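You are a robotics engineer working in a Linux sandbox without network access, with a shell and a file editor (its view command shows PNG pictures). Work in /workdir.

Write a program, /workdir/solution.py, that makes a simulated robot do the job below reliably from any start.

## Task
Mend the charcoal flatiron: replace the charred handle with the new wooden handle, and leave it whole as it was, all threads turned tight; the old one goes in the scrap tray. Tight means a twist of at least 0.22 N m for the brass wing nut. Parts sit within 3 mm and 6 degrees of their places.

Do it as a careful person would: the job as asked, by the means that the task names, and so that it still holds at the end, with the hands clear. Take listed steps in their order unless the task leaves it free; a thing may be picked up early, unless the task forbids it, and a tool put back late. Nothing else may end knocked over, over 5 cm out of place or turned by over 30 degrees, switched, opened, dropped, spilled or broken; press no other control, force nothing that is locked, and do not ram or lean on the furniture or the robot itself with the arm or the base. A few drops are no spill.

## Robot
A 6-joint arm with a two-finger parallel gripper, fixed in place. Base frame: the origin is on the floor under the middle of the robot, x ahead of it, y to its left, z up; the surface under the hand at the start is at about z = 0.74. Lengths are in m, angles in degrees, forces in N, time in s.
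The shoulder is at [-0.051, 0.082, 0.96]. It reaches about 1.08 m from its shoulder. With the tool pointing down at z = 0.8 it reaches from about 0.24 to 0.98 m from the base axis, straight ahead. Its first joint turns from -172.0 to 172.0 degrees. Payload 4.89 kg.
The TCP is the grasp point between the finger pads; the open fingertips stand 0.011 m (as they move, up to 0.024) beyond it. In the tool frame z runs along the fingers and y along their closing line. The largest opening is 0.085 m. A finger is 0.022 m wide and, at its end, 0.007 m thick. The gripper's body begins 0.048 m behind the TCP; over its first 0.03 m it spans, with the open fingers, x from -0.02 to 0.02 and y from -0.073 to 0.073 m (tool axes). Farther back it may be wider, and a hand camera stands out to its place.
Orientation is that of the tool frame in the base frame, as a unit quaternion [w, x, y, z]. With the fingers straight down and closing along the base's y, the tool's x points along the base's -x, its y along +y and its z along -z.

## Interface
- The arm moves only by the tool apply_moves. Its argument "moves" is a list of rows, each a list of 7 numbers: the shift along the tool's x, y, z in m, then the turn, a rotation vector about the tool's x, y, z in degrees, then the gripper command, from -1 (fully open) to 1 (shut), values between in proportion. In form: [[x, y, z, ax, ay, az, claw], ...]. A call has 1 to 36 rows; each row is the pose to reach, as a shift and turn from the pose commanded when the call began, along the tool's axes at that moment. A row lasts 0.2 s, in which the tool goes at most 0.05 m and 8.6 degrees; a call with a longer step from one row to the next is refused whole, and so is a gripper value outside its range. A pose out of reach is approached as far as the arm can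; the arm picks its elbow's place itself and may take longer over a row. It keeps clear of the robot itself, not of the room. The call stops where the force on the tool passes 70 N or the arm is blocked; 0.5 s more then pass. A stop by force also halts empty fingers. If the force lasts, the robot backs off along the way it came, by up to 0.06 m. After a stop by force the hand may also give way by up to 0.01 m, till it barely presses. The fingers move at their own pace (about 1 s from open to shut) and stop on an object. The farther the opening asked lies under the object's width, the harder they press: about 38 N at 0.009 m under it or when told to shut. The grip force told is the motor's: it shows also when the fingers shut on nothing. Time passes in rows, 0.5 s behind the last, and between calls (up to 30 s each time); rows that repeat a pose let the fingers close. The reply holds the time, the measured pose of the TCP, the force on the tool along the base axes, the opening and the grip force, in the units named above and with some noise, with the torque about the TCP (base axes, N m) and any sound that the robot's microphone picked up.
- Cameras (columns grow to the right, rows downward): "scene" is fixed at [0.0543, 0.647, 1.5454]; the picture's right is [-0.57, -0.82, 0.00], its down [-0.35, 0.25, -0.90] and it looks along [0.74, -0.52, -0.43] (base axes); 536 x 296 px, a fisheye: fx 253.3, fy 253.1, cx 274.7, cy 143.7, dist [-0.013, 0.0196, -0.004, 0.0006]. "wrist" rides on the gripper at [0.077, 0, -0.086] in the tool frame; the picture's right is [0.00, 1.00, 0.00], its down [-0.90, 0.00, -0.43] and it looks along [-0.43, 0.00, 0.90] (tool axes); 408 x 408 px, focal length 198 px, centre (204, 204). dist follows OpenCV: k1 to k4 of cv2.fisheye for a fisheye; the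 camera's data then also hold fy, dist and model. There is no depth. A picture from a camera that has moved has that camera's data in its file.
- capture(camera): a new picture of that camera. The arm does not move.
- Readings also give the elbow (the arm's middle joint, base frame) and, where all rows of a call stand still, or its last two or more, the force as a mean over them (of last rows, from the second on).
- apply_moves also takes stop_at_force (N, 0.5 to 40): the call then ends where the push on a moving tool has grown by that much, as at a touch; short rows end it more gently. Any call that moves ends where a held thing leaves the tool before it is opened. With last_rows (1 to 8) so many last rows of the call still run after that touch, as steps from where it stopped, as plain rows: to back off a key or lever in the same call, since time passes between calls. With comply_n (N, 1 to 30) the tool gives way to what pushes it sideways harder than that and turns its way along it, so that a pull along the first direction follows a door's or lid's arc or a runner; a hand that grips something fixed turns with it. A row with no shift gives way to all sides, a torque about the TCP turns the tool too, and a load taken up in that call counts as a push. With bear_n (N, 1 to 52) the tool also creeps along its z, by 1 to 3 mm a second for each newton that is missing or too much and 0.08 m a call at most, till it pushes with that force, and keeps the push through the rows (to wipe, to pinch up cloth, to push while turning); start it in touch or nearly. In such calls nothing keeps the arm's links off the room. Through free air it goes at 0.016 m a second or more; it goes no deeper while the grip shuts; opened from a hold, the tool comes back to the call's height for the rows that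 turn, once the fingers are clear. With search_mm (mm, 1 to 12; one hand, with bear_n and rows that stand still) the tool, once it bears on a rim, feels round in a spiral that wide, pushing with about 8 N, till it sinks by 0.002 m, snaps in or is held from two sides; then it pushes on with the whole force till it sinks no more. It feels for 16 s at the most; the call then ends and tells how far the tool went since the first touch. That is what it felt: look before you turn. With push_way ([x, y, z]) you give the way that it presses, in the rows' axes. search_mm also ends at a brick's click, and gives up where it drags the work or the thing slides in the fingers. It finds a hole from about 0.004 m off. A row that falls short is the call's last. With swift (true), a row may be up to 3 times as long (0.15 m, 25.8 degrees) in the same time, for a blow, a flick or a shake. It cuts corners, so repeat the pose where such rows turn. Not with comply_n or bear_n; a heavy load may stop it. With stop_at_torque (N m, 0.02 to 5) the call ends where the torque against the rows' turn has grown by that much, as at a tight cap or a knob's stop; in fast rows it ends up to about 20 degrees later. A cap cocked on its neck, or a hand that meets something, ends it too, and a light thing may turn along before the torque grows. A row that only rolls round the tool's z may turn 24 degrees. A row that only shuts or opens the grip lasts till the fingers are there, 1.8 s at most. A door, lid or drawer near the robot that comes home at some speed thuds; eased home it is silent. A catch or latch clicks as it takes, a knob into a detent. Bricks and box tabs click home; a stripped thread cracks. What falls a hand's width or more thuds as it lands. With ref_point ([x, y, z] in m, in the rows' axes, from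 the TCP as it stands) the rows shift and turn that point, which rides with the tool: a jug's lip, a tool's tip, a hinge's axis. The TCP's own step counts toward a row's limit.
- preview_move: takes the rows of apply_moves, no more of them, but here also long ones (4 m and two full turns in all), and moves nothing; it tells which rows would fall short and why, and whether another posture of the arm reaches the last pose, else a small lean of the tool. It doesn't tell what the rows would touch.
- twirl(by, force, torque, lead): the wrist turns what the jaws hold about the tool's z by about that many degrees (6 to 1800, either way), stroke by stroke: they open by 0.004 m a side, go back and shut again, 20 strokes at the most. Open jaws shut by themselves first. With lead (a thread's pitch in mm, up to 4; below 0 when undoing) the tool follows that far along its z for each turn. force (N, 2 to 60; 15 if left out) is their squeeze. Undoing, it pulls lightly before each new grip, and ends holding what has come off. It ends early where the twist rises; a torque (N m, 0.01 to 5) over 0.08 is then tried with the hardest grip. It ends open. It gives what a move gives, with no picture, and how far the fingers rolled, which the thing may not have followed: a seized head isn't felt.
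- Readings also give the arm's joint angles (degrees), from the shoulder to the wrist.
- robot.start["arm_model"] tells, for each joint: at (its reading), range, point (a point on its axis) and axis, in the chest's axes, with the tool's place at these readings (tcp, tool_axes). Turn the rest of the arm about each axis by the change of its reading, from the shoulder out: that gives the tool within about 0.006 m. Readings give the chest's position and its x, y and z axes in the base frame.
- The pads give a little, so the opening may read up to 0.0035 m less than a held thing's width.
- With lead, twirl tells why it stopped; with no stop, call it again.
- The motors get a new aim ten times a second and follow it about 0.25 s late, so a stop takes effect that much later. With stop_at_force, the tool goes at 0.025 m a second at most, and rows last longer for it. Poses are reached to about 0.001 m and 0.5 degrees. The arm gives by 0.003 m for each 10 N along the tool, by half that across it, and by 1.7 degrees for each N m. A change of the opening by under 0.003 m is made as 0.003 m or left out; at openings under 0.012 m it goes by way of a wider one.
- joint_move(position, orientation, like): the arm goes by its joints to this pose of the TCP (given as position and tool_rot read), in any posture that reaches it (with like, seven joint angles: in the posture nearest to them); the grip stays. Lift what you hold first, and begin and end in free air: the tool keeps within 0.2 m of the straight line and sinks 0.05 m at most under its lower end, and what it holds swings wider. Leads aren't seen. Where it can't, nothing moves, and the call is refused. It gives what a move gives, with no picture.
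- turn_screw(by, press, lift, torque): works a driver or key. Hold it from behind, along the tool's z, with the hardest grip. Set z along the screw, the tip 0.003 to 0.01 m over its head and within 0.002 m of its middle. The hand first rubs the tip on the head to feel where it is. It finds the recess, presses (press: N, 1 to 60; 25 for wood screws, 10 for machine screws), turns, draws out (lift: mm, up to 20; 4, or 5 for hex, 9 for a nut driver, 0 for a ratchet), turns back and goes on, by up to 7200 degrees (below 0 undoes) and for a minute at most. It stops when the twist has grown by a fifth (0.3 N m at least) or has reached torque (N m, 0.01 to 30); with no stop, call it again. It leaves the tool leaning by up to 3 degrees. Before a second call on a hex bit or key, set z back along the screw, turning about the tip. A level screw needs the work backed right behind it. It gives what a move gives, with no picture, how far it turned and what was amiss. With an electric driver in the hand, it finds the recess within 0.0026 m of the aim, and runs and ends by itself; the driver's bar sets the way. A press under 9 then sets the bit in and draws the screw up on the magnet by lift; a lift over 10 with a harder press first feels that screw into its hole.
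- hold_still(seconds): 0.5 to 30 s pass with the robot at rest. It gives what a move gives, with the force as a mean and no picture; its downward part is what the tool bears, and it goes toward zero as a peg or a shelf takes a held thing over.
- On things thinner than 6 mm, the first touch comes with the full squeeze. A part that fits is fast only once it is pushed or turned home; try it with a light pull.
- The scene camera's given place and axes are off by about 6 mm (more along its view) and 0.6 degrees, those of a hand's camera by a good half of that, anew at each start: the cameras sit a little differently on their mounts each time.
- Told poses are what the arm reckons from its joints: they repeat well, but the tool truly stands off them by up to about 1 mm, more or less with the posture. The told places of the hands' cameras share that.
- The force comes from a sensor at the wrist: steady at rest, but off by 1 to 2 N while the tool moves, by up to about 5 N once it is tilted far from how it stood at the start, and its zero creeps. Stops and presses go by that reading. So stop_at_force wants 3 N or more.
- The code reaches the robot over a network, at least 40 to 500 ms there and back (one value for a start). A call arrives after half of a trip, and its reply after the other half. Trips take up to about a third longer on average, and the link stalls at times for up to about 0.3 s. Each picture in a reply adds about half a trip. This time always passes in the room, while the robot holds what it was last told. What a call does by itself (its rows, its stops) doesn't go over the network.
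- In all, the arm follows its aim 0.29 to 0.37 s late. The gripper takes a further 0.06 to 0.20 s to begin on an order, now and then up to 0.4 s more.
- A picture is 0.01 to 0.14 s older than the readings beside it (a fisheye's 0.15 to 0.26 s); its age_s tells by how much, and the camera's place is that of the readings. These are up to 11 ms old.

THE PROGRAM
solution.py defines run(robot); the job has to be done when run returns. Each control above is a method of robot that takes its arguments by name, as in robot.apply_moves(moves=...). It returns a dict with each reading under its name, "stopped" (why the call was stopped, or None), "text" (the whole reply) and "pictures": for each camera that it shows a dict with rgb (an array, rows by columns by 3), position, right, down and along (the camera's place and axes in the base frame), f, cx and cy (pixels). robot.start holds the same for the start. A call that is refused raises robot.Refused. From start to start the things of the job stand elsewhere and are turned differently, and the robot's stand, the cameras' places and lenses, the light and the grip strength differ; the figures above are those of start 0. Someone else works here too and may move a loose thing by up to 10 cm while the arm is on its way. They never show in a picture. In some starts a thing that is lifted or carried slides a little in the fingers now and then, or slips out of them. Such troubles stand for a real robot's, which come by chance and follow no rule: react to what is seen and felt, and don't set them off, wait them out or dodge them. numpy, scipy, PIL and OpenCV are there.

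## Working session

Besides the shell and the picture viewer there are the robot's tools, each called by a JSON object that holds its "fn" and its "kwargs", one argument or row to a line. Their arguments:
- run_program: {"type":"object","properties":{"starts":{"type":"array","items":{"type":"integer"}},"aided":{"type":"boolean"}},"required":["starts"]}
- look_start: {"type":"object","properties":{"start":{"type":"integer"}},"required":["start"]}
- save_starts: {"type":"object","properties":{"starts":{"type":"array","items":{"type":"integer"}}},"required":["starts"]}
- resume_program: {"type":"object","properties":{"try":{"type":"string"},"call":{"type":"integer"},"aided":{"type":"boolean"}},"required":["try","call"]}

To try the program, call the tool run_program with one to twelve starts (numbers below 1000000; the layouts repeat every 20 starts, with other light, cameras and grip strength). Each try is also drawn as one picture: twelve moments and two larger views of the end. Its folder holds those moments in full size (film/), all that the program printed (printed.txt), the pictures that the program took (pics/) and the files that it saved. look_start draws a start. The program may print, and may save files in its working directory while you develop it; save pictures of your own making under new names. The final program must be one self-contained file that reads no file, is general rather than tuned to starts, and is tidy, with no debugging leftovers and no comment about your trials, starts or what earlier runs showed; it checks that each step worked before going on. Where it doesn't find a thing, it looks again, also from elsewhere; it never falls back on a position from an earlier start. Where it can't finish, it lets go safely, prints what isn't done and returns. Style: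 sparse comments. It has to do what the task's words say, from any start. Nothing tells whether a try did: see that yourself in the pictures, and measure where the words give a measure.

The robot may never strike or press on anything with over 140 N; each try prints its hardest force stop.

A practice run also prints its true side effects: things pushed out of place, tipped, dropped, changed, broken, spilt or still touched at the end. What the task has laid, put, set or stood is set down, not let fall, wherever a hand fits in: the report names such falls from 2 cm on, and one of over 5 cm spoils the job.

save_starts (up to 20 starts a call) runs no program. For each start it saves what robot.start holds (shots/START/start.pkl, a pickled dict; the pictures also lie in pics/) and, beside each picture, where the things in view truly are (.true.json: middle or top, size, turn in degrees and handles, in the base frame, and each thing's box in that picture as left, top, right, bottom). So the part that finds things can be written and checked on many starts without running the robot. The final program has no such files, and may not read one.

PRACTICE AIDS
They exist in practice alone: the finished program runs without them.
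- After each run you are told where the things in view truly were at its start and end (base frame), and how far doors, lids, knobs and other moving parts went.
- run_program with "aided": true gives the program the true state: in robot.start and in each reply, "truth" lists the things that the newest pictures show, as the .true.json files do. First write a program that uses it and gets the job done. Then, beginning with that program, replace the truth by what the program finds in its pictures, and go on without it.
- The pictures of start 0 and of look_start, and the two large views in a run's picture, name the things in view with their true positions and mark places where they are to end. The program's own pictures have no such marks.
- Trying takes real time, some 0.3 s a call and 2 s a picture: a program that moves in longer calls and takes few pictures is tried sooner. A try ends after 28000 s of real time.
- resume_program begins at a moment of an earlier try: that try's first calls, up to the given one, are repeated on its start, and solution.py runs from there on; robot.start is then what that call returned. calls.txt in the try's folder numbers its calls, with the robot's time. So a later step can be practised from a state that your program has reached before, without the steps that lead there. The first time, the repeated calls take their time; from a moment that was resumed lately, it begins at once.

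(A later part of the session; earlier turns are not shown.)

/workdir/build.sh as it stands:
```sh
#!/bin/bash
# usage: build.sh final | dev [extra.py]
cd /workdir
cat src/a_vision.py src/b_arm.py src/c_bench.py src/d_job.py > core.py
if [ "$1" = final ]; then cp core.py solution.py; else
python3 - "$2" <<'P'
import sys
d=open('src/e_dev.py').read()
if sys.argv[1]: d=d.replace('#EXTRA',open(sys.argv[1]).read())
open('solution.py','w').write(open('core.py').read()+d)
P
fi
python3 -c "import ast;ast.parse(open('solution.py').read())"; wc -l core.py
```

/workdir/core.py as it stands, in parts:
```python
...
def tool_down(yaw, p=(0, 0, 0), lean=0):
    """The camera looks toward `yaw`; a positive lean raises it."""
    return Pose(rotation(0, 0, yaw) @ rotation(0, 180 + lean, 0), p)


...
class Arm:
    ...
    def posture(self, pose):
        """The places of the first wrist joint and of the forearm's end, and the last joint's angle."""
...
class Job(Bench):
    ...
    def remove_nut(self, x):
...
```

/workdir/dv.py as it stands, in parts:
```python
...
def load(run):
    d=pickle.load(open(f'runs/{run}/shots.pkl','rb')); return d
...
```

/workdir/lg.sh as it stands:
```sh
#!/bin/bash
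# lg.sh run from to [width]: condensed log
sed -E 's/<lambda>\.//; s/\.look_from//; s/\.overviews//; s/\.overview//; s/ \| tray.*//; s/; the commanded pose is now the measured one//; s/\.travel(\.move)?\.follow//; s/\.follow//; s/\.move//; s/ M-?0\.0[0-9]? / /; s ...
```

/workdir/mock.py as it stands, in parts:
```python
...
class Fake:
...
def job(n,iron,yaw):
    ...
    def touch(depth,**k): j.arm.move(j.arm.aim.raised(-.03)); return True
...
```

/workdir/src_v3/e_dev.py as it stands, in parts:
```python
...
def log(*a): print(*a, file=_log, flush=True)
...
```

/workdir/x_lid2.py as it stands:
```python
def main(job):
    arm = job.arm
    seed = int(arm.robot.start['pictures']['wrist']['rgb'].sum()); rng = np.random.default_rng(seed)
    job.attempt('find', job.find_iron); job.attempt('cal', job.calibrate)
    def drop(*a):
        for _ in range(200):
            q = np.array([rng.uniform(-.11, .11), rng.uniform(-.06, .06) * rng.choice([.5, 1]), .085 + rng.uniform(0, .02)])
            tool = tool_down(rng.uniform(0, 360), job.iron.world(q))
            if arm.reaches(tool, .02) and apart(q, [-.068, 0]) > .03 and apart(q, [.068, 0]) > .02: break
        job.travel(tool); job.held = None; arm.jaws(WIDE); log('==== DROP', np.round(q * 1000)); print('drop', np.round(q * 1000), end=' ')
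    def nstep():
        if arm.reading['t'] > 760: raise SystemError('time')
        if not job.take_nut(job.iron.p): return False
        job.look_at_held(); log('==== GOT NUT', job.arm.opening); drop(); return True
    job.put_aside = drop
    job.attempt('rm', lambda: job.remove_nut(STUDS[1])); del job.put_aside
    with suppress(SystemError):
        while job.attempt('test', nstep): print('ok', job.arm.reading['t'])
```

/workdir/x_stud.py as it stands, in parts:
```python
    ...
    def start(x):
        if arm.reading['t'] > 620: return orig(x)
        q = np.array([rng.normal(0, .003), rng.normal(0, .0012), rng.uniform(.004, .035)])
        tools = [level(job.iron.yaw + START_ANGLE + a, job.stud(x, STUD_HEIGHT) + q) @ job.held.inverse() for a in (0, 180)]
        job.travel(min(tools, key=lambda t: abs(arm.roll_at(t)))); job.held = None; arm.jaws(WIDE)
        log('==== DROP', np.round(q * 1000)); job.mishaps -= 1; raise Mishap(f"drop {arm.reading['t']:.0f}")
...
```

{"fn": "run_program", "kwargs": {
  "starts": [72,75,77,78,80,82,83,84],
  "aided": true
}}

```text
start 72: the program ran to its end; ended at 890 s after 451 calls; force stops 0; side effects: none; picture: runs/024_start72/film.png
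truly, at the start (base frame, m): new wooden handle middle [0.189, 0.608, 0.762], turned -44.0 degrees; brass wing nut middle [0.408, 0.655, 0.897], turned 0.0 degrees; brass wing nut middle [0.544, 0.655, 0.897], turned 0.0 degrees; charred handle middle [0.476, 0.655, 0.882], turned 0.0 degrees; scrap top [0.705, 0.65, 0.756], turned 0.0 degrees
truly, at the end (base frame, m): new wooden handle middle [0.189, 0.608, 0.762], turned -44.0 degrees; brass wing nut middle [0.408, 0.655, 0.897], turned 4.0 degrees; brass wing nut middle [0.544, 0.655, 0.897], turned 0.0 degrees; charred handle middle [0.476, 0.655, 0.882], turned 0.0 degrees; scrap top [0.705, 0.65, 0.756], turned 0.0 degrees; charcoal flatiron middle [0.462, 0.655, 0.823], turned 0.0 degrees; teal work board middle [0.47, 0.645, 0.746], turned 0.0 degrees; scrap tray middle [0.705, 0.65, 0.764], turned 0.0 degrees
stud 0.068
While fit: drop 222
While fit: drop 311
While fit: drop 420
While fit: drop 528
While fit: drop 618
True
t 890.1

start 75: the program ran to its end; ended at 848 s after 386 calls; force stops 0; side effects: none; picture: runs/024_start75/film.png
truly, at the start (base frame, m): new wooden handle middle [0.601, 0.046, 0.762], turned 112.0 degrees; brass wing nut middle [0.645, 0.208, 0.897], turned 90.0 degrees; charred handle middle [0.645, 0.276, 0.882], turned 90.0 degrees; scrap top [0.65, 0.505, 0.756], turned 90.0 degrees
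truly, at the end (base frame, m): new wooden handle middle [0.601, 0.046, 0.762], turned 112.0 degrees; brass wing nut middle [0.645, 0.208, 0.897], turned 90.0 degrees; brass wing nut middle [0.645, 0.344, 0.897], turned 92.0 degrees; charred handle middle [0.645, 0.276, 0.882], turned 90.0 degrees; scrap top [0.65, 0.505, 0.756], turned 90.0 degrees; charcoal flatiron middle [0.645, 0.263, 0.823], turned 90.0 degrees; teal work board middle [0.655, 0.27, 0.746], turned 90.0 degrees; scrap tray middle [0.65, 0.505, 0.764], turned 90.0 degrees; small t-shirt middle [0.612, 0.75, 0.772], its own corners (two of the hem, then the upper outer ends) [[0.709, 0.779, 0.746], [0.621, 0.792, 0.742], [0.541, 0.822, 0.743], [0.647, 0.656, 0.741]], the middle of its top edge [0.512, 0.715, 0.749], 23% lying open
stud -0.068
While fit: drop 241
While fit: drop 299
While fit: drop 430
While fit: drop 614
True
t 847.4

start 77: the program ran to its end; ended at 760 s after 348 calls; force stops 0; side effects: none; picture: runs/024_start77/film.png
truly, at the start (base frame, m): new wooden handle middle [0.037, 0.662, 0.762], turned 102.0 degrees; brass wing nut middle [0.208, 0.705, 0.897], turned 0.0 degrees; brass wing nut middle [0.344, 0.705, 0.897], turned 0.0 degrees; charred handle middle [0.276, 0.705, 0.882], turned 0.0 degrees; scrap top [0.505, 0.7, 0.756], turned 0.0 degrees
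truly, at the end (base frame, m): new wooden handle middle [0.037, 0.662, 0.762], turned 102.0 degrees; brass wing nut middle [0.208, 0.705, 0.897], turned 0.0 degrees; brass wing nut middle [0.344, 0.705, 0.897], turned -178.0 degrees; charred handle middle [0.276, 0.705, 0.882], turned 0.0 degrees; charcoal flatiron middle [0.263, 0.705, 0.823], turned 0.0 degrees; teal work board middle [0.27, 0.695, 0.746], turned 0.0 degrees; scrap tray middle [0.505, 0.7, 0.764], turned 0.0 degrees; small t-shirt middle [0.75, 0.738, 0.772], its own corners (two of the hem, then the upper outer ends) [[0.779, 0.641, 0.746], [0.792, 0.729, 0.742], [0.822, 0.809, 0.743], [0.656, 0.703, 0.741]], the middle of its top edge [0.715, 0.837, 0.749], 23% lying open
stud -0.068
While fit: drop 241
While fit: stopped in row 20: the held thing left the tool; the commanded pose is now the measured one
While fit: stopped in row 7: the held thing left the tool; the commanded pose is now the measured one
While fit: stopped in row 5: the held thing left the tool; the commanded pose is now the measured one
While fit: the held thing slipped out
True
t 759.8

start 78: the program ran to its end; ended at 835 s after 400 calls; force stops 0; side effects: none; picture: runs/024_start78/film.png
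truly, at the start (base frame, m): new wooden handle middle [0.212, 0.681, 0.762], turned 124.0 degrees; charred handle middle [0.476, 0.705, 0.882], turned 0.0 degrees; scrap top [0.705, 0.7, 0.756], turned 0.0 degrees
truly, at the end (base frame, m): new wooden handle middle [0.212, 0.681, 0.762], turned 124.0 degrees; brass wing nut middle [0.408, 0.704, 0.897], turned -178.0 degrees; charred handle middle [0.476, 0.705, 0.882], turned 0.0 degrees; charcoal flatiron middle [0.463, 0.705, 0.823], turned 0.0 degrees; teal work board middle [0.47, 0.695, 0.746], turned 0.0 degrees; scrap tray middle [0.705, 0.7, 0.764], turned 0.0 degrees
stud 0.068
While fit: drop 239
While fit: drop 354
While fit: drop 476
While fit: drop 599
True
t 834.5

start 80: the program ran to its end; ended at 837 s after 408 calls; force stops 0; side effects: none; picture: runs/024_start80/film.png
truly, at the start (base frame, m): new wooden handle middle [0.13, 0.685, 0.762], turned 159.0 degrees; brass wing nut middle [0.358, 0.655, 0.897], turned 0.0 degrees; brass wing nut middle [0.494, 0.655, 0.897], turned 0.0 degrees; charred handle middle [0.426, 0.655, 0.882], turned 0.0 degrees; scrap top [0.655, 0.65, 0.756], turned 0.0 degrees
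truly, at the end (base frame, m): new wooden handle middle [0.13, 0.685, 0.762], turned 159.0 degrees; brass wing nut middle [0.358, 0.655, 0.897], turned 0.0 degrees; brass wing nut middle [0.494, 0.655, 0.897], turned 4.0 degrees; charred handle middle [0.426, 0.655, 0.882], turned 0.0 degrees; scrap top [0.656, 0.65, 0.756], turned 0.0 degrees; charcoal flatiron middle [0.413, 0.655, 0.823], turned 0.0 degrees; teal work board middle [0.42, 0.645, 0.746], turned 0.0 degrees; scrap tray middle [0.656, 0.65, 0.764], turned 0.0 degrees; small t-shirt middle [0.9, 0.688, 0.772], its own corners (two of the hem, then the upper outer ends) [[0.929, 0.59, 0.746], [0.942, 0.679, 0.742], [0.972, 0.759, 0.743], [0.806, 0.653, 0.741]], the middle of its top edge [0.865, 0.787, 0.749], 23% lying open
stud -0.068
While fit: drop 230
While fit: drop 341
While fit: drop 490
While fit: drop 607
True
t 836.6

start 82: the program ran to its end; ended at 832 s after 393 calls; force stops 0; side effects: none; picture: runs/024_start82/film.png
truly, at the start (base frame, m): new wooden handle middle [0.099, 0.731, 0.762], turned -7.0 degrees; brass wing nut middle [0.308, 0.655, 0.897], turned 0.0 degrees; brass wing nut middle [0.444, 0.655, 0.897], turned 0.0 degrees; charred handle middle [0.376, 0.655, 0.882], turned 0.0 degrees; scrap top [0.605, 0.65, 0.756], turned 0.0 degrees; charcoal flatiron middle [0.363, 0.655, 0.823], turned 0.0 degrees
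truly, at the end (base frame, m): new wooden handle middle [0.099, 0.731, 0.762], turned -7.0 degrees; brass wing nut middle [0.308, 0.655, 0.897], turned -177.0 degrees; brass wing nut middle [0.444, 0.655, 0.897], turned 0.0 degrees; charred handle middle [0.376, 0.655, 0.882], turned 0.0 degrees; scrap top [0.605, 0.65, 0.756], turned 0.0 degrees; charcoal flatiron middle [0.363, 0.655, 0.823], turned 0.0 degrees; teal work board middle [0.37, 0.645, 0.746], turned 0.0 degrees; scrap tray middle [0.605, 0.65, 0.764], turned 0.0 degrees
stud 0.068
While fit: drop 231
While fit: drop 401
While fit: drop 490
While fit: drop 603
True
t 831.7

start 83: the program ran to its end; ended at 910 s after 436 calls; force stops 0; side effects: none; picture: runs/024_start83/film.png
truly, at the start (base frame, m): new wooden handle middle [0.118, 0.757, 0.762], turned -125.0 degrees; brass wing nut middle [0.308, 0.655, 0.897], turned 0.0 degrees; brass wing nut middle [0.444, 0.655, 0.897], turned 0.0 degrees; charred handle middle [0.376, 0.655, 0.882], turned 0.0 degrees; scrap top [0.605, 0.65, 0.756], turned 0.0 degrees
truly, at the end (base frame, m): brass wing nut middle [0.309, 0.653, 0.897], turned 2.0 degrees; brass wing nut middle [0.445, 0.654, 0.897], turned 0.0 degrees; charred handle middle [0.377, 0.653, 0.882], turned 1.0 degrees; scrap top [0.605, 0.649, 0.756], turned 0.0 degrees; charcoal flatiron middle [0.364, 0.653, 0.823], turned 0.0 degrees; teal work board middle [0.37, 0.644, 0.746], turned 0.0 degrees; scrap tray middle [0.605, 0.649, 0.764], turned 0.0 degrees
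stud 0.068
While fit: drop 254
While fit: stopped in row 20: the held thing left the tool; the commanded pose is now the measured one
While fit: the fingers met something beside the wing nut
While fit: stopped in row 7: the held thing left the tool; the commanded pose is now the measured one
While fit: drop 575
True
t 909.4

start 84: the program ran to its end; ended at 999 s after 455 calls; force stops 0; side effects: none; picture: runs/024_start84/film.png
truly, at the start (base frame, m): new wooden handle middle [0.145, 0.592, 0.762], turned 1.0 degrees; brass wing nut middle [0.358, 0.655, 0.897], turned 0.0 degrees; brass wing nut middle [0.494, 0.655, 0.897], turned 0.0 degrees; charred handle middle [0.426, 0.655, 0.882], turned 0.0 degrees; scrap top [0.655, 0.65, 0.756], turned 0.0 degrees; charcoal flatiron middle [0.413, 0.655, 0.823], turned 0.0 degrees
truly, at the end (base frame, m): new wooden handle middle [0.145, 0.592, 0.762], turned 1.0 degrees; brass wing nut middle [0.358, 0.655, 0.897], turned 0.0 degrees; brass wing nut middle [0.494, 0.655, 0.897], turned -177.0 degrees; charred handle middle [0.426, 0.655, 0.882], turned 0.0 degrees; scrap top [0.655, 0.65, 0.756], turned 0.0 degrees; charcoal flatiron middle [0.413, 0.655, 0.823], turned 0.0 degrees; teal work board middle [0.42, 0.645, 0.746], turned 0.0 degrees; scrap tray middle [0.655, 0.65, 0.764], turned 0.0 degrees; small t-shirt middle [0.9, 0.688, 0.772], its own corners (two of the hem, then the upper outer ends) [[0.929, 0.59, 0.746], [0.942, 0.679, 0.742], [0.972, 0.759, 0.743], [0.806, 0.653, 0.741]], the middle of its top edge [0.865, 0.787, 0.749], 23% lying open
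stud -0.068
While fit: drop 255
While fit: drop 421
While fit: stopped in row 14: the held thing left the tool; the commanded pose is now the measured one
While fit: stopped in row 6: the held thing left the tool; the commanded pose is now the measured one
While fit: stopped in row 1: the held thing left the tool; the commanded pose is now the measured one
While fit: stopped in row 4: the held thing left the tool; the commanded pose is now the measured one
True
t 998.4
```

```bash
cd /workdir; for r in 77 83 84; do echo == $r; ./lg.sh 024_start$r 1 1500 150 "DROP|take.jaws|left the tool|slipped|met some|fit wing" | grep -v MISHAP | grep -B3 "left the tool" | head -40; done; grep -c "remove_nut.stroke" runs/024_*/log.txt
```

```text
== 77
164: fit wing nut p[167.3 596.8 759.9] y89.3 t97.0 s0.53 TRUE d[0.5 -0.6 -0.2] y87.0 t97
169: fit wing nut p[168.5 597.2 759.9] y87.3 t97.0 s0.75 TRUE d[1.7 -0.5 -0.2] y87.0 t97
172:#163 t344 take.jaws p[178.5 596.5 775.1] y175.3 l0.1 j-109 F[-0.2 -0.5 2.4] o35.3 g36
175:#166 t353 put_aside.set_down p[164.4 588.4 822.3] y21.1 l0.2 j46 F[0.4 -0.4 0.1] o23.9 g0 stopped in row 20: the held thing left the tool
--
247: fit wing nut p[344.7 705. 891.4] y-34.6 t0.0 s0.09 TRUE d[136.7 0. 3.7] y0.0 t0
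259: fit wing nut p[142.4 602.5 760. ] y178.2 t97.0 s0.64 TRUE d[0.3 -0.3 -0.2] y-2.0 t97
264:#247 t513 fit_nut.take.jaws p[142.4 609.8 778.1] y15.3 l0.1 j54 F[0.2 -0.4 0.6] o16.8 g36
266:#249 t517 fit_nut.put_aside.set_down p[145.9 603.9 812.7] y-12.4 l0.2 j82 F[0.5 0.3 0.3] o0.0 g26 stopped in row 5: the held thing left the tool
== 83
105:==== DROP [4. 1. 25.]
116: fit wing nut p[308.4 654.7 891.2] y-169.6 t0.0 s0.14 TRUE d[-10.6 -2.3 0.5] y33.0 t30
120:#113 t280 take.jaws p[317.7 656.8 919.9] y-0.1 l0.2 j58 F[-0.6 0.1 0.1] o14.0 g36
123:#116 t289 put_aside.set_down p[224.4 545.5 813. ] y-0.1 l0.4 j60 F[-0.5 0.4 -0.3] o0.0 g25 stopped in row 20: the held thing left the tool
--
197: fit wing nut p[194.7 546. 759.3] y59.0 t97.0 s0.65 TRUE d[-0.2 -0.5 -0.9] y60.0 t97
200: fit wing nut p[196. 545.4 759.3] y60.2 t97.0 s0.63 TRUE d[1.2 -0.9 -0.9] y60.0 t97
203:#188 t442 take.jaws p[204.9 540.4 774.7] y152.3 l0.1 j-91 F[-0.4 0. 1.9] o35.2 g28
205:#190 t447 put_aside.set_down p[194.1 557.6 807.2] y119.7 l8.8 j-53 F[-0.6 0.4 0.8] o26.0 g0 stopped in row 7: the held thing left the tool
== 84
254: fit wing nut p[316.6 545.2 759.8] y88.7 t97.0 s0.66 TRUE d[-0.1 0.3 -0.3] y89.0 t97
259: fit wing nut p[318.1 545.2 759.8] y90.0 t97.0 s0.70 TRUE d[1.3 0.5 -0.3] y89.0 t97
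262:#249 t529 take.jaws p[328.1 545.9 775.3] y-178.1 l0.3 j-131 F[-0.7 -0.5 2.2] o35.6 g36
264:#251 t535 put_aside.set_down p[319.8 542.7 808.8] y80.7 l0.2 j-29 F[-0.3 0.3 -0.4] o26.0 g0 stopped in row 14: the held thing left the tool
--
320: fit wing nut p[321.7 549.9 759.8] y120.9 t97.0 s0.66 TRUE d[-0.6 -0.1 -0.4] y-59.0 t97
325: fit wing nut p[322.7 550.4 759.7] y122.0 t97.0 s0.81 TRUE d[0.3 0.5 -0.4] y-59.0 t97
328:#310 t650 take.jaws p[331.3 556.4 775.2] y-146.2 l0.0 j-162 F[-0.7 -0.2 2.2] o35.2 g36
332:#314 t662 put_aside.set_down p[314.3 541.8 836. ] y11.5 l0.3 j40 F[-0.4 -0.5 0.2] o26.8 g0 stopped in row 6: the held thing left the tool
343: fit wing nut p[494.3 655.4 885.8] y-43.0 t0.0 s0.08 TRUE d[136.3 0.4 -1.9] y0.0 t0
352: fit wing nut p[379. 491.9 739.6] y137.1 t0.0 s0.67 TRUE d[0. -0.1 -0.1] y-42.0 t0
355:#334 t705 fit_nut.take.jaws p[379.4 492.7 774. ] y60.3 l0.4 j-17 F[-2.3 1.2 5.1] o35.2 g37
358:#337 t709 fit_nut.put_aside.set_down p[379.3 492.4 826.7] y60.2 l0.3 j-16 F[-0.3 -1.4 0.8] o0.0 g26 stopped in row 1: the held thing left the tool
369: fit wing nut p[494.7 655.1 886.2] y-171.1 t0.0 s0.09 TRUE d[1.367e+02 1.000e-01 -1.500e+00] y0.0 t0
378: fit wing nut p[379.2 492.3 739.8] y130.4 t0.0 s0.69 TRUE d[0.2 0.3 0.1] y-47.0 t0
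381:#357 t752 fit_nut.take.jaws p[378.7 492.1 765.9] y74.9 l0.3 j-31 F[-0.2 -0.6 0.5] o14.4 g37
384:#360 t758 fit_nut.put_aside.set_down p[322.5 546.1 812.8] y74.9 l0.4 j-23 F[0.3 -0.4 1.6] o0.0 g27 stopped in row 4: the held thing left the tool
runs/024_start72/log.txt:15
runs/024_start75/log.txt:13
runs/024_start77/log.txt:13
runs/024_start78/log.txt:19
runs/024_start80/log.txt:19
runs/024_start82/log.txt:15
runs/024_start83/log.txt:13
runs/024_start84/log.txt:13
```

```bash
cd /workdir && ./build.sh dev x_lid2.py
```

```text
1402 core.py
```

{"fn": "run_program", "kwargs": {
  "starts": [60,62,65,66,67,69,72,78,81,85],
  "aided": true
}}

```text
start 60: the program ran to its end; ended at 797 s after 381 calls; force stops 0; side effects: none; picture: runs/025_start60/film.png
truly, at the start (base frame, m): new wooden handle middle [0.13, 0.685, 0.762], turned 159.0 degrees; brass wing nut middle [0.358, 0.655, 0.897], turned 0.0 degrees; brass wing nut middle [0.494, 0.655, 0.897], turned 0.0 degrees; charred handle middle [0.426, 0.655, 0.882], turned 0.0 degrees; scrap top [0.655, 0.65, 0.756], turned 0.0 degrees; charcoal flatiron middle [0.413, 0.655, 0.823], turned 0.0 degrees; teal work board middle [0.42, 0.645, 0.746], turned 0.0 degrees
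truly, at the end (base frame, m): new wooden handle middle [0.13, 0.685, 0.762], turned 159.0 degrees; brass wing nut middle [0.423, 0.624, 0.839], turned 179.0 degrees; brass wing nut middle [0.495, 0.651, 0.897], turned -2.0 degrees; charred handle middle [0.427, 0.653, 0.882], turned -2.0 degrees; scrap top [0.655, 0.65, 0.756], turned 0.0 degrees; charcoal flatiron middle [0.414, 0.653, 0.823], turned -2.0 degrees; teal work board middle [0.42, 0.645, 0.746], turned 0.0 degrees; scrap tray middle [0.655, 0.65, 0.764], turned 0.0 degrees
drop [  9. -43.  88.] drop [ 97.  55. 104.] ok 281.4
While test: stopped in row 11: the held thing left the tool; the commanded pose is now the measured one
drop [-40. -14.  95.] ok 524.6
While test: the fingers do not fit round the wing nut
While test: stopped in row 4: the force on the tool changed by as much as was asked; the commanded pose now lies on the row's line, as far along as the tool got
While test: stopped in row 4: the held thing left the tool; the commanded pose is now the measured one
drop [ 51.  20. 104.] ok 758.9
drop [  3.  29. 104.] ok 797.0
t 797.0

start 62: the program ran to its end; ended at 783 s after 389 calls; force stops 0; side effects: none; picture: runs/025_start62/film.png
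truly, at the start (base frame, m): new wooden handle middle [0.099, 0.731, 0.762], turned -7.0 degrees; brass wing nut middle [0.308, 0.655, 0.897], turned 0.0 degrees; brass wing nut middle [0.444, 0.655, 0.897], turned 0.0 degrees; charred handle middle [0.376, 0.655, 0.882], turned 0.0 degrees; scrap top [0.605, 0.65, 0.756], turned 0.0 degrees
truly, at the end (base frame, m): new wooden handle middle [0.099, 0.732, 0.762], turned -6.0 degrees; brass wing nut middle [0.174, 0.544, 0.759], turned -140.0 degrees; brass wing nut middle [0.444, 0.655, 0.897], turned 0.0 degrees; charred handle middle [0.376, 0.655, 0.882], turned 0.0 degrees; scrap top [0.605, 0.65, 0.756], turned 0.0 degrees; charcoal flatiron middle [0.363, 0.655, 0.823], turned 0.0 degrees; teal work board middle [0.37, 0.645, 0.746], turned 0.0 degrees; scrap tray middle [0.605, 0.65, 0.764], turned 0.0 degrees
drop [103.   9.  86.] drop [-99.  -7.  94.] ok 261.1
drop [-98. -22.  91.] ok 412.9
While test: the fingers met something beside the wing nut
drop [106.   5.  97.] ok 585.2
drop [100.  26.  90.] ok 727.0
t 783.3

start 65: the program ran to its end; ended at 252 s after 110 calls; force stops 0; side effects: none; picture: runs/025_start65/film.png
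truly, at the start (base frame, m): new wooden handle middle [0.069, 0.74, 0.762], turned -135.0 degrees; brass wing nut middle [0.258, 0.755, 0.897], turned 0.0 degrees; brass wing nut middle [0.394, 0.755, 0.897], turned 0.0 degrees; charred handle middle [0.326, 0.755, 0.882], turned 0.0 degrees; scrap top [0.555, 0.75, 0.756], turned 0.0 degrees
truly, at the end (base frame, m): new wooden handle middle [0.069, 0.74, 0.762], turned -135.0 degrees; brass wing nut middle [0.441, 1.022, 0.749], turned 121.0 degrees; brass wing nut middle [0.394, 0.755, 0.897], turned 0.0 degrees; charred handle middle [0.326, 0.755, 0.882], turned 0.0 degrees; scrap top [0.555, 0.75, 0.756], turned 0.0 degrees; charcoal flatiron middle [0.313, 0.755, 0.823], turned 0.0 degrees; teal work board middle [0.32, 0.745, 0.746], turned 0.0 degrees; scrap tray middle [0.555, 0.75, 0.764], turned 0.0 degrees
drop [ 26. -15.  96.] While test: there is no clear way for the hand
While test: there is no clear way for the hand
While test: there is no clear way for the hand
While test: there is no clear way for the hand
While test: there is no clear way for the hand
While test: there is no clear way for the hand
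While test: there is no clear way for the hand
While test: there is no clear way for the hand
While test: there is no clear way for the hand
While test: there is no clear way for the hand
t 252.2

start 66: the program ran to its end; ended at 873 s after 500 calls; force stops 0; side effects: none; picture: runs/025_start66/film.png
truly, at the start (base frame, m): new wooden handle middle [0.688, 0.116, 0.762], turned 36.0 degrees; brass wing nut middle [0.645, 0.308, 0.897], turned 90.0 degrees; brass wing nut middle [0.645, 0.444, 0.897], turned 90.0 degrees; charred handle middle [0.645, 0.376, 0.882], turned 90.0 degrees; scrap top [0.65, 0.605, 0.756], turned 90.0 degrees; charcoal flatiron middle [0.645, 0.362, 0.823], turned 90.0 degrees
truly, at the end (base frame, m): new wooden handle middle [0.688, 0.116, 0.762], turned 36.0 degrees; brass wing nut middle [0.641, 0.343, 0.902], turned 17.0 degrees; brass wing nut middle [0.645, 0.444, 0.897], turned 90.0 degrees; charred handle middle [0.645, 0.376, 0.882], turned 90.0 degrees; scrap top [0.65, 0.605, 0.756], turned 90.0 degrees; charcoal flatiron middle [0.645, 0.363, 0.823], turned 90.0 degrees; teal work board middle [0.655, 0.37, 0.746], turned 90.0 degrees; scrap tray middle [0.65, 0.605, 0.764], turned 90.0 degrees
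drop [ 8. -3. 97.] drop [34. -4. 86.] ok 273.2
While test: no loose wing nut is in sight
While test: no loose wing nut is in sight
While test: no loose wing nut is in sight
While test: no loose wing nut is in sight
t 873.4

start 67: the program ran to its end; ended at 769 s after 396 calls; force stops 0; side effects: pressed on cutting table with the arm or base; picture: runs/025_start67/film.png
truly, at the start (base frame, m): new wooden handle middle [0.297, 0.609, 0.762], turned 76.0 degrees; brass wing nut middle [0.408, 0.705, 0.897], turned 0.0 degrees; charred handle middle [0.476, 0.705, 0.882], turned 0.0 degrees; scrap top [0.705, 0.7, 0.756], turned 0.0 degrees
truly, at the end (base frame, m): new wooden handle middle [0.303, 0.615, 0.762], turned 80.0 degrees; brass wing nut middle [0.332, 0.631, 0.767], turned -160.0 degrees; charred handle middle [0.476, 0.705, 0.882], turned 0.0 degrees; scrap top [0.705, 0.7, 0.756], turned 0.0 degrees; charcoal flatiron middle [0.463, 0.705, 0.823], turned 0.0 degrees; teal work board middle [0.47, 0.695, 0.746], turned 0.0 degrees; scrap tray middle [0.705, 0.7, 0.764], turned 0.0 degrees
drop [ 2. 20. 89.] While test: stopped in row 2: the arm was blocked (forearm on something outside); the commanded pose is now the measured one
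drop [ 4. 27. 96.] ok 321.2
drop [-21.  15.  95.] ok 400.6
While test: the wing nut was not felt to land
While test: the wing nut was not felt to land
drop [48. 38. 90.] ok 693.1
drop [91. 28. 92.] ok 768.8
t 768.8

start 69: the program ran to its end; ended at 811 s after 415 calls; force stops 0; side effects: none; picture: runs/025_start69/film.png
truly, at the start (base frame, m): new wooden handle middle [0.03, 0.737, 0.762], turned 137.0 degrees; brass wing nut middle [0.258, 0.705, 0.897], turned 0.0 degrees; brass wing nut middle [0.394, 0.705, 0.897], turned 0.0 degrees; charred handle middle [0.326, 0.705, 0.882], turned 0.0 degrees; scrap top [0.555, 0.7, 0.756], turned 0.0 degrees
truly, at the end (base frame, m): new wooden handle middle [0.03, 0.737, 0.762], turned 137.0 degrees; brass wing nut middle [0.167, 0.597, 0.759], turned 90.0 degrees; brass wing nut middle [0.394, 0.705, 0.897], turned 0.0 degrees; charred handle middle [0.326, 0.705, 0.882], turned 0.0 degrees; scrap top [0.555, 0.7, 0.756], turned 0.0 degrees; charcoal flatiron middle [0.313, 0.705, 0.823], turned 0.0 degrees; teal work board middle [0.32, 0.695, 0.746], turned 0.0 degrees; scrap tray middle [0.555, 0.7, 0.764], turned 0.0 degrees
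drop [ 94.  11. 102.] drop [-51.  43. 101.] ok 312.5
drop [ 97. -53.  87.] ok 392.2
drop [-91.  30.  99.] ok 529.9
drop [ 56. -50.  98.] ok 625.9
drop [-85.  45.  87.] ok 759.3
t 810.6

start 72: the program ran to its end; ended at 805 s after 497 calls; force stops 0; side effects: none; picture: runs/025_start72/film.png
truly, at the start (base frame, m): new wooden handle middle [0.189, 0.608, 0.762], turned -44.0 degrees; brass wing nut middle [0.408, 0.655, 0.897], turned 0.0 degrees; brass wing nut middle [0.544, 0.655, 0.897], turned 0.0 degrees; charred handle middle [0.476, 0.655, 0.882], turned 0.0 degrees; scrap top [0.705, 0.65, 0.756], turned 0.0 degrees
truly, at the end (base frame, m): new wooden handle middle [0.189, 0.608, 0.762], turned -44.0 degrees; brass wing nut middle [0.514, 0.647, 0.902], turned -115.0 degrees; brass wing nut middle [0.544, 0.655, 0.897], turned 0.0 degrees; charred handle middle [0.476, 0.655, 0.882], turned 0.0 degrees; scrap top [0.705, 0.65, 0.756], turned 0.0 degrees; charcoal flatiron middle [0.463, 0.655, 0.823], turned 0.0 degrees; teal work board middle [0.47, 0.645, 0.746], turned 0.0 degrees; scrap tray middle [0.705, 0.65, 0.764], turned 0.0 degrees
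drop [34. 22. 86.] drop [-18.  35. 100.] ok 207.2
drop [ 8. 48. 86.] ok 284.4
drop [-38.   8. 101.] ok 379.3
While test: no loose wing nut is in sight
While test: the fingers do not fit round the wing nut
While test: no loose wing nut is in sight
While test: no loose wing nut is in sight
t 805.1

start 78: the program ran to its end; ended at 820 s after 475 calls; force stops 0; side effects: none; picture: runs/025_start78/film.png
truly, at the start (base frame, m): new wooden handle middle [0.212, 0.681, 0.762], turned 124.0 degrees; charred handle middle [0.476, 0.705, 0.882], turned 0.0 degrees; scrap top [0.705, 0.7, 0.756], turned 0.0 degrees
truly, at the end (base frame, m): brass wing nut middle [0.441, 0.712, 0.902], turned -165.0 degrees; brass wing nut middle [0.544, 0.705, 0.897], turned 0.0 degrees; charred handle middle [0.476, 0.705, 0.882], turned 0.0 degrees; scrap top [0.705, 0.7, 0.756], turned 0.0 degrees; charcoal flatiron middle [0.463, 0.705, 0.823], turned 0.0 degrees; teal work board middle [0.47, 0.695, 0.746], turned 0.0 degrees; scrap tray middle [0.705, 0.7, 0.764], turned 0.0 degrees
drop [-90.  25. 102.] While test: the fingers met something beside the wing nut
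drop [49. 37. 94.] ok 306.8
drop [36. -7. 98.] ok 394.3
While test: no loose wing nut is in sight
While test: no loose wing nut is in sight
While test: no loose wing nut is in sight
t 819.9

start 81: the program ran to its end; ended at 763 s after 408 calls; force stops 0; side effects: none; picture: runs/025_start81/film.png
truly, at the start (base frame, m): new wooden handle middle [0.143, -0.736, 0.762], turned -45.0 degrees; brass wing nut middle [0.308, -0.645, 0.897], turned 0.0 degrees; charred handle middle [0.376, -0.645, 0.882], turned 0.0 degrees; scrap top [0.605, -0.65, 0.756], turned 0.0 degrees
truly, at the end (base frame, m): new wooden handle middle [0.143, -0.736, 0.762], turned -45.0 degrees; brass wing nut middle [0.444, -0.645, 0.897], turned 0.0 degrees; charred handle middle [0.376, -0.645, 0.882], turned 0.0 degrees; scrap top [0.605, -0.65, 0.756], turned 0.0 degrees; charcoal flatiron middle [0.362, -0.645, 0.823], turned 0.0 degrees; teal work board middle [0.37, -0.655, 0.746], turned 0.0 degrees; scrap tray middle [0.605, -0.65, 0.764], turned 0.0 degrees; small t-shirt middle [0.85, -0.612, 0.772], its own corners (two of the hem, then the upper outer ends) [[0.879, -0.71, 0.746], [0.892, -0.621, 0.742], [0.922, -0.541, 0.743], [0.756, -0.647, 0.741]], the middle of its top edge [0.815, -0.513, 0.749], 23% lying open
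drop [89. 20. 89.] drop [40. 17. 88.] ok 263.9
drop [17. -3. 88.] ok 455.7
drop [ 23. -58. 102.] ok 598.8
drop [-90.  52. 102.] ok 763.4
t 763.4

start 85: the program ran to its end; ended at 792 s after 369 calls; force stops 0; side effects: none; picture: runs/025_start85/film.png
truly, at the start (base frame, m): new wooden handle middle [0.069, 0.74, 0.762], turned -135.0 degrees; brass wing nut middle [0.258, 0.755, 0.897], turned 0.0 degrees; brass wing nut middle [0.394, 0.755, 0.897], turned 0.0 degrees; charred handle middle [0.326, 0.755, 0.882], turned 0.0 degrees; scrap top [0.555, 0.75, 0.756], turned 0.0 degrees; charcoal flatiron middle [0.313, 0.755, 0.823], turned 0.0 degrees; teal work board middle [0.32, 0.745, 0.746], turned 0.0 degrees
truly, at the end (base frame, m): new wooden handle middle [0.069, 0.74, 0.762], turned -135.0 degrees; brass wing nut middle [0.178, 0.639, 0.761], turned 45.0 degrees; brass wing nut middle [0.394, 0.755, 0.897], turned 0.0 degrees; charred handle middle [0.326, 0.755, 0.882], turned 0.0 degrees; scrap top [0.555, 0.75, 0.756], turned 0.0 degrees; teal work board middle [0.32, 0.745, 0.746], turned 0.0 degrees; charcoal flatiron middle [0.313, 0.755, 0.823], turned 0.0 degrees; scrap tray middle [0.555, 0.75, 0.764], turned 0.0 degrees
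drop [100.  14.  86.] While test: stopped in row 4: the held thing left the tool; the commanded pose is now the measured one
drop [42. 52. 88.] ok 256.6
While test: the wing nut has moved
drop [-7. 25. 89.] ok 538.5
While test: stopped in row 19: the held thing left the tool; the commanded pose is now the measured one
While test: stopped in row 17: the held thing left the tool; the commanded pose is now the measured one
t 792.3
```

```bash
cd /workdir && n=$(grep -n "forearm" runs/025_start67/log.txt | head -1 | cut -d: -f1); ./lg.sh 025_start67 $((n-6)) $((n+4)) 200; echo; n=$(grep -n "DROP" runs/025_start65/log.txt | head -1 | cut -d: -f1); ./lg.sh 025_start65 $((n+1)) $((n+60)) 150 | tail -24; grep -n "forearm" -B3 -A3 runs/025_start67/calls.txt | cut -c1-300 | head; python3 - <<'E'
import pickle
s=pickle.load(open('/workdir/shots/7/start.pkl','rb')); print(s['arm_model'], s['joint angles'], s['elbow'])
E
```

```text
114:#112 t238 take_nut.take p[173.9 591.2 773.8] y85.2 l0.2 j-19 F[0. 0.2 0. ] o47.3 g0
115:#113 t239 take.jaws p[173.4 591.2 775. ] y85.2 l0.0 j-19 F[-0.6 -0.1 1.8] o35.1 g34
116:#114 t242 take.lift p[173.2 590.7 809.6] y85.2 l0.2 j-19 F[-0.2 0.1 -0.8] o35.1 g35
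117:#115 t246 put_aside.set_down p[183.2 632.6 807.6] y-19.6 l0.3 j87 F[-0.4 0.1 -0.3] o35.1 g35
118:#116 t249 put_aside.set_down p[186.9 649.3 807.8] y-60.1 l67.8 j129 F[-1.7 2.6 -2.3] o35.1 g34
119:#117 t251 put_aside.set_down p[187. 649.2 802.5] y-60.3 l67.7 j129 F[-1. 2.5 -2. ] o35.1 g35
120:#118 t254 set_down.touch p[186.9 649.5 775.4] y-59.4 l67.8 j129 F[-1.6 2.5 -1.7] o35.1 g34 the forearm leant on something, up to 57 N hardest press of base, trunk or arm so far: 57 N
121:#119 t255 set_down.touch p[187.1 649.6 775.7] y-58.8 l67.7 j129 F[-1.5 2.6 -2.1] o35.1 g34 the forearm leant on something, up to 78 N hardest press of base, trunk or arm so far: 77 N stops so far:
122:#120 t256 take_nut.touch.bear p[187.3 649.7 776. ] y-58.5 l67.9 j129 F[-1.5 2.6 -2. ] o35.1 g34 the forearm leant on something, up to 59 N hardest press of base, trunk or arm so far: 77 N stops so
123:#121 t258 take_nut.touch.bear p[187.3 649.7 776.2] y-58.3 l67.9 j129 F[-1.5 2.6 -2. ] o35.1 g34 the forearm leant on something, up to 72 N hardest press of base, trunk or arm so far: 77 N stops so
124:#122 t259 take_nut.touch.bear p[187.5 649.8 776.3] y-58.1 l67.9 j129 F[-1.5 2.5 -2. ] o35.1 g34 the forearm leant on something, up to 82 N hardest press of base, trunk or arm so far: 82 N stops so

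73:#71 t186 find_nut.survey p[326.9 725. 1039.8] y89.8 l0.1 j-30 F[-0.2 0.3 -0.4] o85.3 g0
77:#74 t192 withdraw.jaws p[326.9 725. 1039.8] y89.8 l0.0 j-30 F[-0.2 0.3 -0.3] o85.3 g0
78:#75 t193 find_nut.survey p[326.9 725. 1039.8] y89.8 l0.0 j-30 F[0. 0.1 -0.2] o85.3 g0
82:#78 t199 withdraw.jaws p[326.9 725. 1039.8] y89.8 l0.0 j-30 F[-0.2 0.3 -0.3] o85.3 g0
83:#79 t200 find_nut.survey p[326.9 725. 1039.8] y89.8 l0.0 j-30 F[-0.3 0.3 -0.3] o85.3 g0
87:#82 t205 withdraw.jaws p[326.9 725. 1039.8] y89.8 l0.0 j-30 F[-0.3 0.3 -0.3] o85.3 g0
88:#83 t207 find_nut.survey p[326.9 725. 1039.8] y89.8 l0.0 j-30 F[-0.4 0.6 -0.3] o85.3 g0
92:#86 t212 withdraw.jaws p[326.9 725. 1039.8] y89.8 l0.0 j-30 F[-0.3 0.3 -0.3] o85.3 g0
93:#87 t213 find_nut.survey p[326.9 725. 1039.8] y89.8 l0.0 j-30 F[-0.3 0.3 -0.3] o85.3 g0
97:#90 t219 withdraw.jaws p[326.9 725. 1039.8] y89.8 l0.0 j-30 F[-0.3 0.3 -0.3] o85.3 g0
98:#91 t220 find_nut.survey p[326.9 725. 1039.8] y89.8 l0.0 j-30 F[-0.4 0.3 -0.2] o85.3 g0
102:#94 t225 withdraw.jaws p[326.9 725. 1039.8] y89.8 l0.0 j-30 F[-0.3 0.3 -0.3] o85.3 g0
103:#95 t226 find_nut.survey p[326.9 725. 1039.8] y89.8 l0.0 j-30 F[-0.2 0.3 -0.4] o85.3 g0
107:#98 t232 withdraw.jaws p[326.9 725. 1039.8] y89.8 l0.0 j-30 F[-0.2 0.4 -0.3] o85.3 g0
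108:#99 t233 find_nut.survey p[326.9 725. 1039.8] y89.8 l0.0 j-30 F[-0.3 0.3 -0.3] o85.3 g0
112:#102 t239 withdraw.jaws p[326.9 725. 1039.8] y89.8 l0.0 j-30 F[-0.3 0.4 -0.3] o85.3 g0
113:#103 t240 find_nut.survey p[326.9 725. 1039.8] y89.8 l0.0 j-30 F[-0.3 0.3 -0.3] o85.3 g0
117:#106 t246 withdraw.jaws p[326.9 725. 1039.8] y89.8 l0.0 j-30 F[-0.3 0.3 -0.3] o85.3 g0
118:#107 t247 find_nut.survey p[326.9 725. 1039.8] y89.8 l0.0 j-30 F[-0.3 0.4 -0.2] o85.3 g0
122:#110 t252 withdraw.jaws p[326.9 725. 1039.8] y89.8 l0.0 j-30 F[-0.4 0.3 -0.3] o85.3 g0
{'at': [75.65, 14.0, 0.0, 81.81, 95.85, 90.03, 75.65], 'range': [[-170.0, 170.0], [-95.0, 112.0], [0.0, 0.0], [2.0, 164.0], [-66.0, 273.0], [-170.0, 170.0], [-175.0, 175.0]], 'point': [[0.06, 0.0, 0.0], [-0.0737, 0.0342, 0.0], [-0.0737, 0.0342, 0.0], [0.0787, 0.1014, 0.4124], [0.1753, 0.4792, 0.3727], [0.0523, 0.5107, 0.3727], [0.0771, 0.6076, 0.2728]], 'axis': [[0.0, 0.0, 1.0], [-0.9688, 0.2478, 0.0], [0.0, 0.0, 0.0], [-0.9688, 0.2478, 0.0], [0.9688, -0.2478, 0.0], [-0.2478, -0.9688, -0.0007], [0.0006, 0.0005, -1.0]], 'slides': [False, False, False, False, False, False, False], 'tcp': [0.0772, 0.6077, 0.1307], 'tool_axes': [[-1.0, -0.0001, -0.0006], [-0.0001, 1.0, 0.0005], [0.0006, 0.0005, -1.0]]} [75.7, 14.0, 0.0, 81.8, 95.8, 90.0, 75.6] [0.0791, 0.1009, 1.3721]
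```

View /workdir/runs/025_start67/film.png

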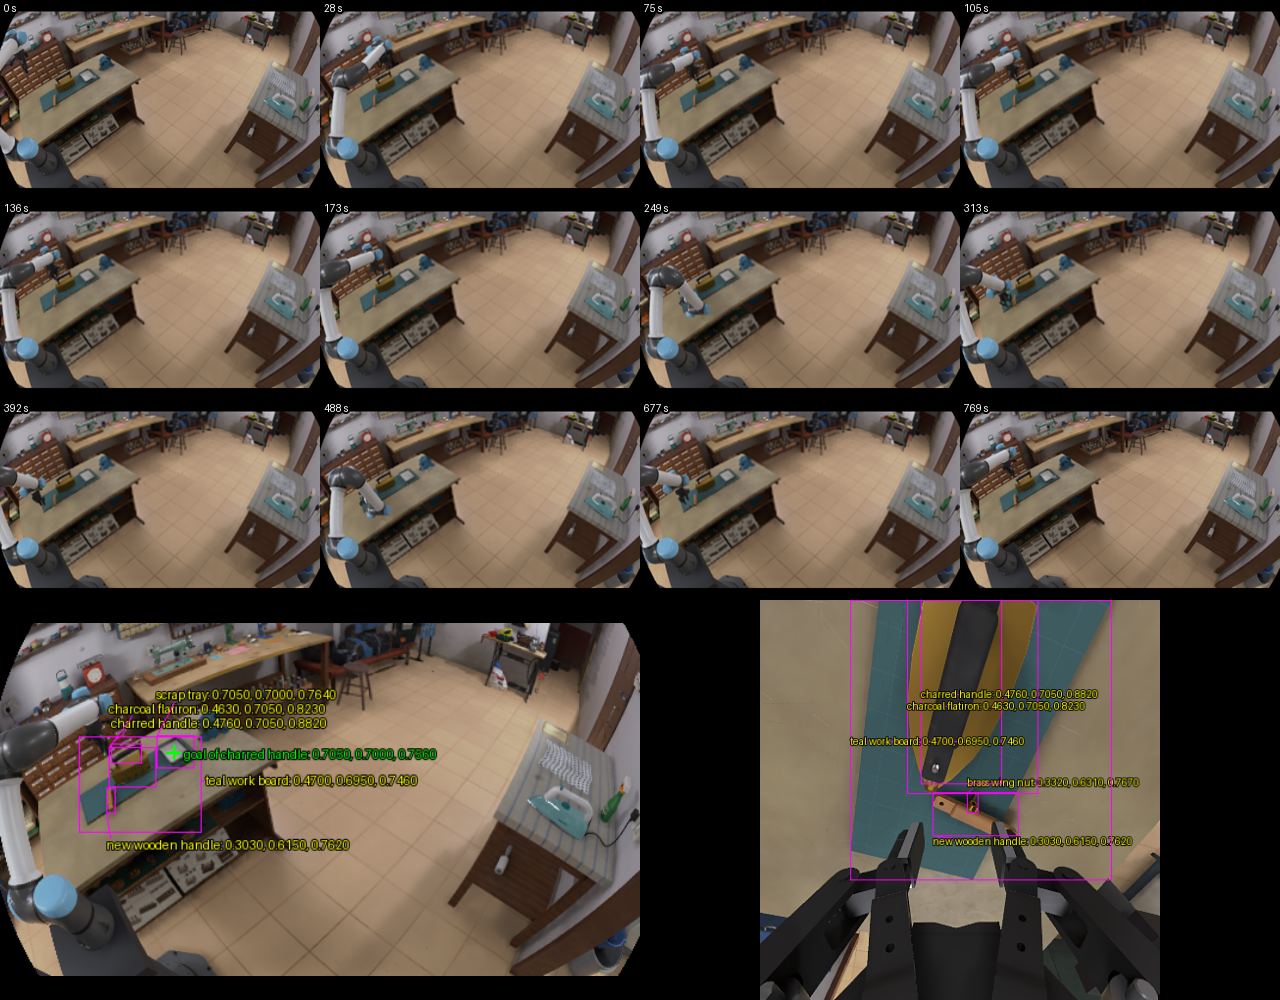

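```bash
cd /workdir && grep -l "leant" runs/*/log.txt; python3 - <<'E'
from mock import *
import re,glob
j,f=job(7,(.476,.705),180); arm=j.arm
print(arm.shoulder)
out=[]
for r in sorted(glob.glob('runs/02[1-5]_*')):
    n=int(r.split('start')[1])%20
    s=pickle.load(open(f'shots/{n}/start.pkl','rb')); arm.shoulder=np.add(s['chest position'],s['arm_model']['point'][0])
    for l in open(r+'/log.txt'):
        m=re.search(r'set_down.touch.* p\[(.*?)\] y(\S+) l(\S+) j(\S+)',l)
        if m and float(m[3])>40:
            P=tool_down(float(m[2]),np.array(m[1].split(),float)/1000,float(m[3]))
            a,b,ang=arm.posture(P); out.append((round(b[2]*1000),r[5:],round(ang),m[4],np.round(a*1000).tolist(),np.round(b*1000).tolist(),'leant' in l))
for o in sorted(out)[:14]: print(o)
print(len(out),[o[0] for o in sorted(out)][::8])
E
```

```text
runs/022_start67/log.txt
runs/025_start67/log.txt
[6.000e-02 1.000e-04 9.601e-01]
(805, '025_start85', 127, '127', [240.0, 378.0, 805.0], [336.0, 286.0, 805.0], False)
(805, '025_start85', 127, '128', [239.0, 379.0, 805.0], [335.0, 287.0, 805.0], False)
(806, '025_start85', 127, '127', [240.0, 378.0, 806.0], [336.0, 286.0, 806.0], False)
(806, '025_start85', 128, '127', [238.0, 379.0, 806.0], [334.0, 287.0, 806.0], False)
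(806, '025_start85', 128, '127', [239.0, 379.0, 806.0], [335.0, 287.0, 806.0], False)
(807, '025_start85', 127, '127', [239.0, 378.0, 807.0], [335.0, 286.0, 807.0], False)
(807, '025_start85', 127, '127', [239.0, 378.0, 807.0], [335.0, 286.0, 807.0], False)
(807, '025_start85', 128, '127', [238.0, 379.0, 807.0], [335.0, 287.0, 807.0], False)
(808, '024_start77', 125, '125', [207.0, 329.0, 808.0], [300.0, 233.0, 808.0], False)
(808, '025_start69', 124, '124', [210.0, 329.0, 808.0], [302.0, 233.0, 808.0], False)
(808, '025_start85', 126, '126', [240.0, 380.0, 808.0], [336.0, 288.0, 808.0], False)
(809, '024_start77', 125, '125', [207.0, 329.0, 809.0], [300.0, 233.0, 809.0], False)
(809, '025_start69', 124, '124', [209.0, 329.0, 809.0], [301.0, 233.0, 809.0], False)
(809, '025_start85', 126, '126', [240.0, 380.0, 809.0], [336.0, 288.0, 809.0], False)
324 [805, 808, 810, 813, 819, 821, 823, 824, 825, 826, 827, 827, 828, 828, 829, 830, 831, 833, 839, 840, 841, 842, 845, 848, 853, 857, 859, 862, 862, 872, 883, 885, 886, 908, 925, 937, 949, 950, 954, 955, 957]
```

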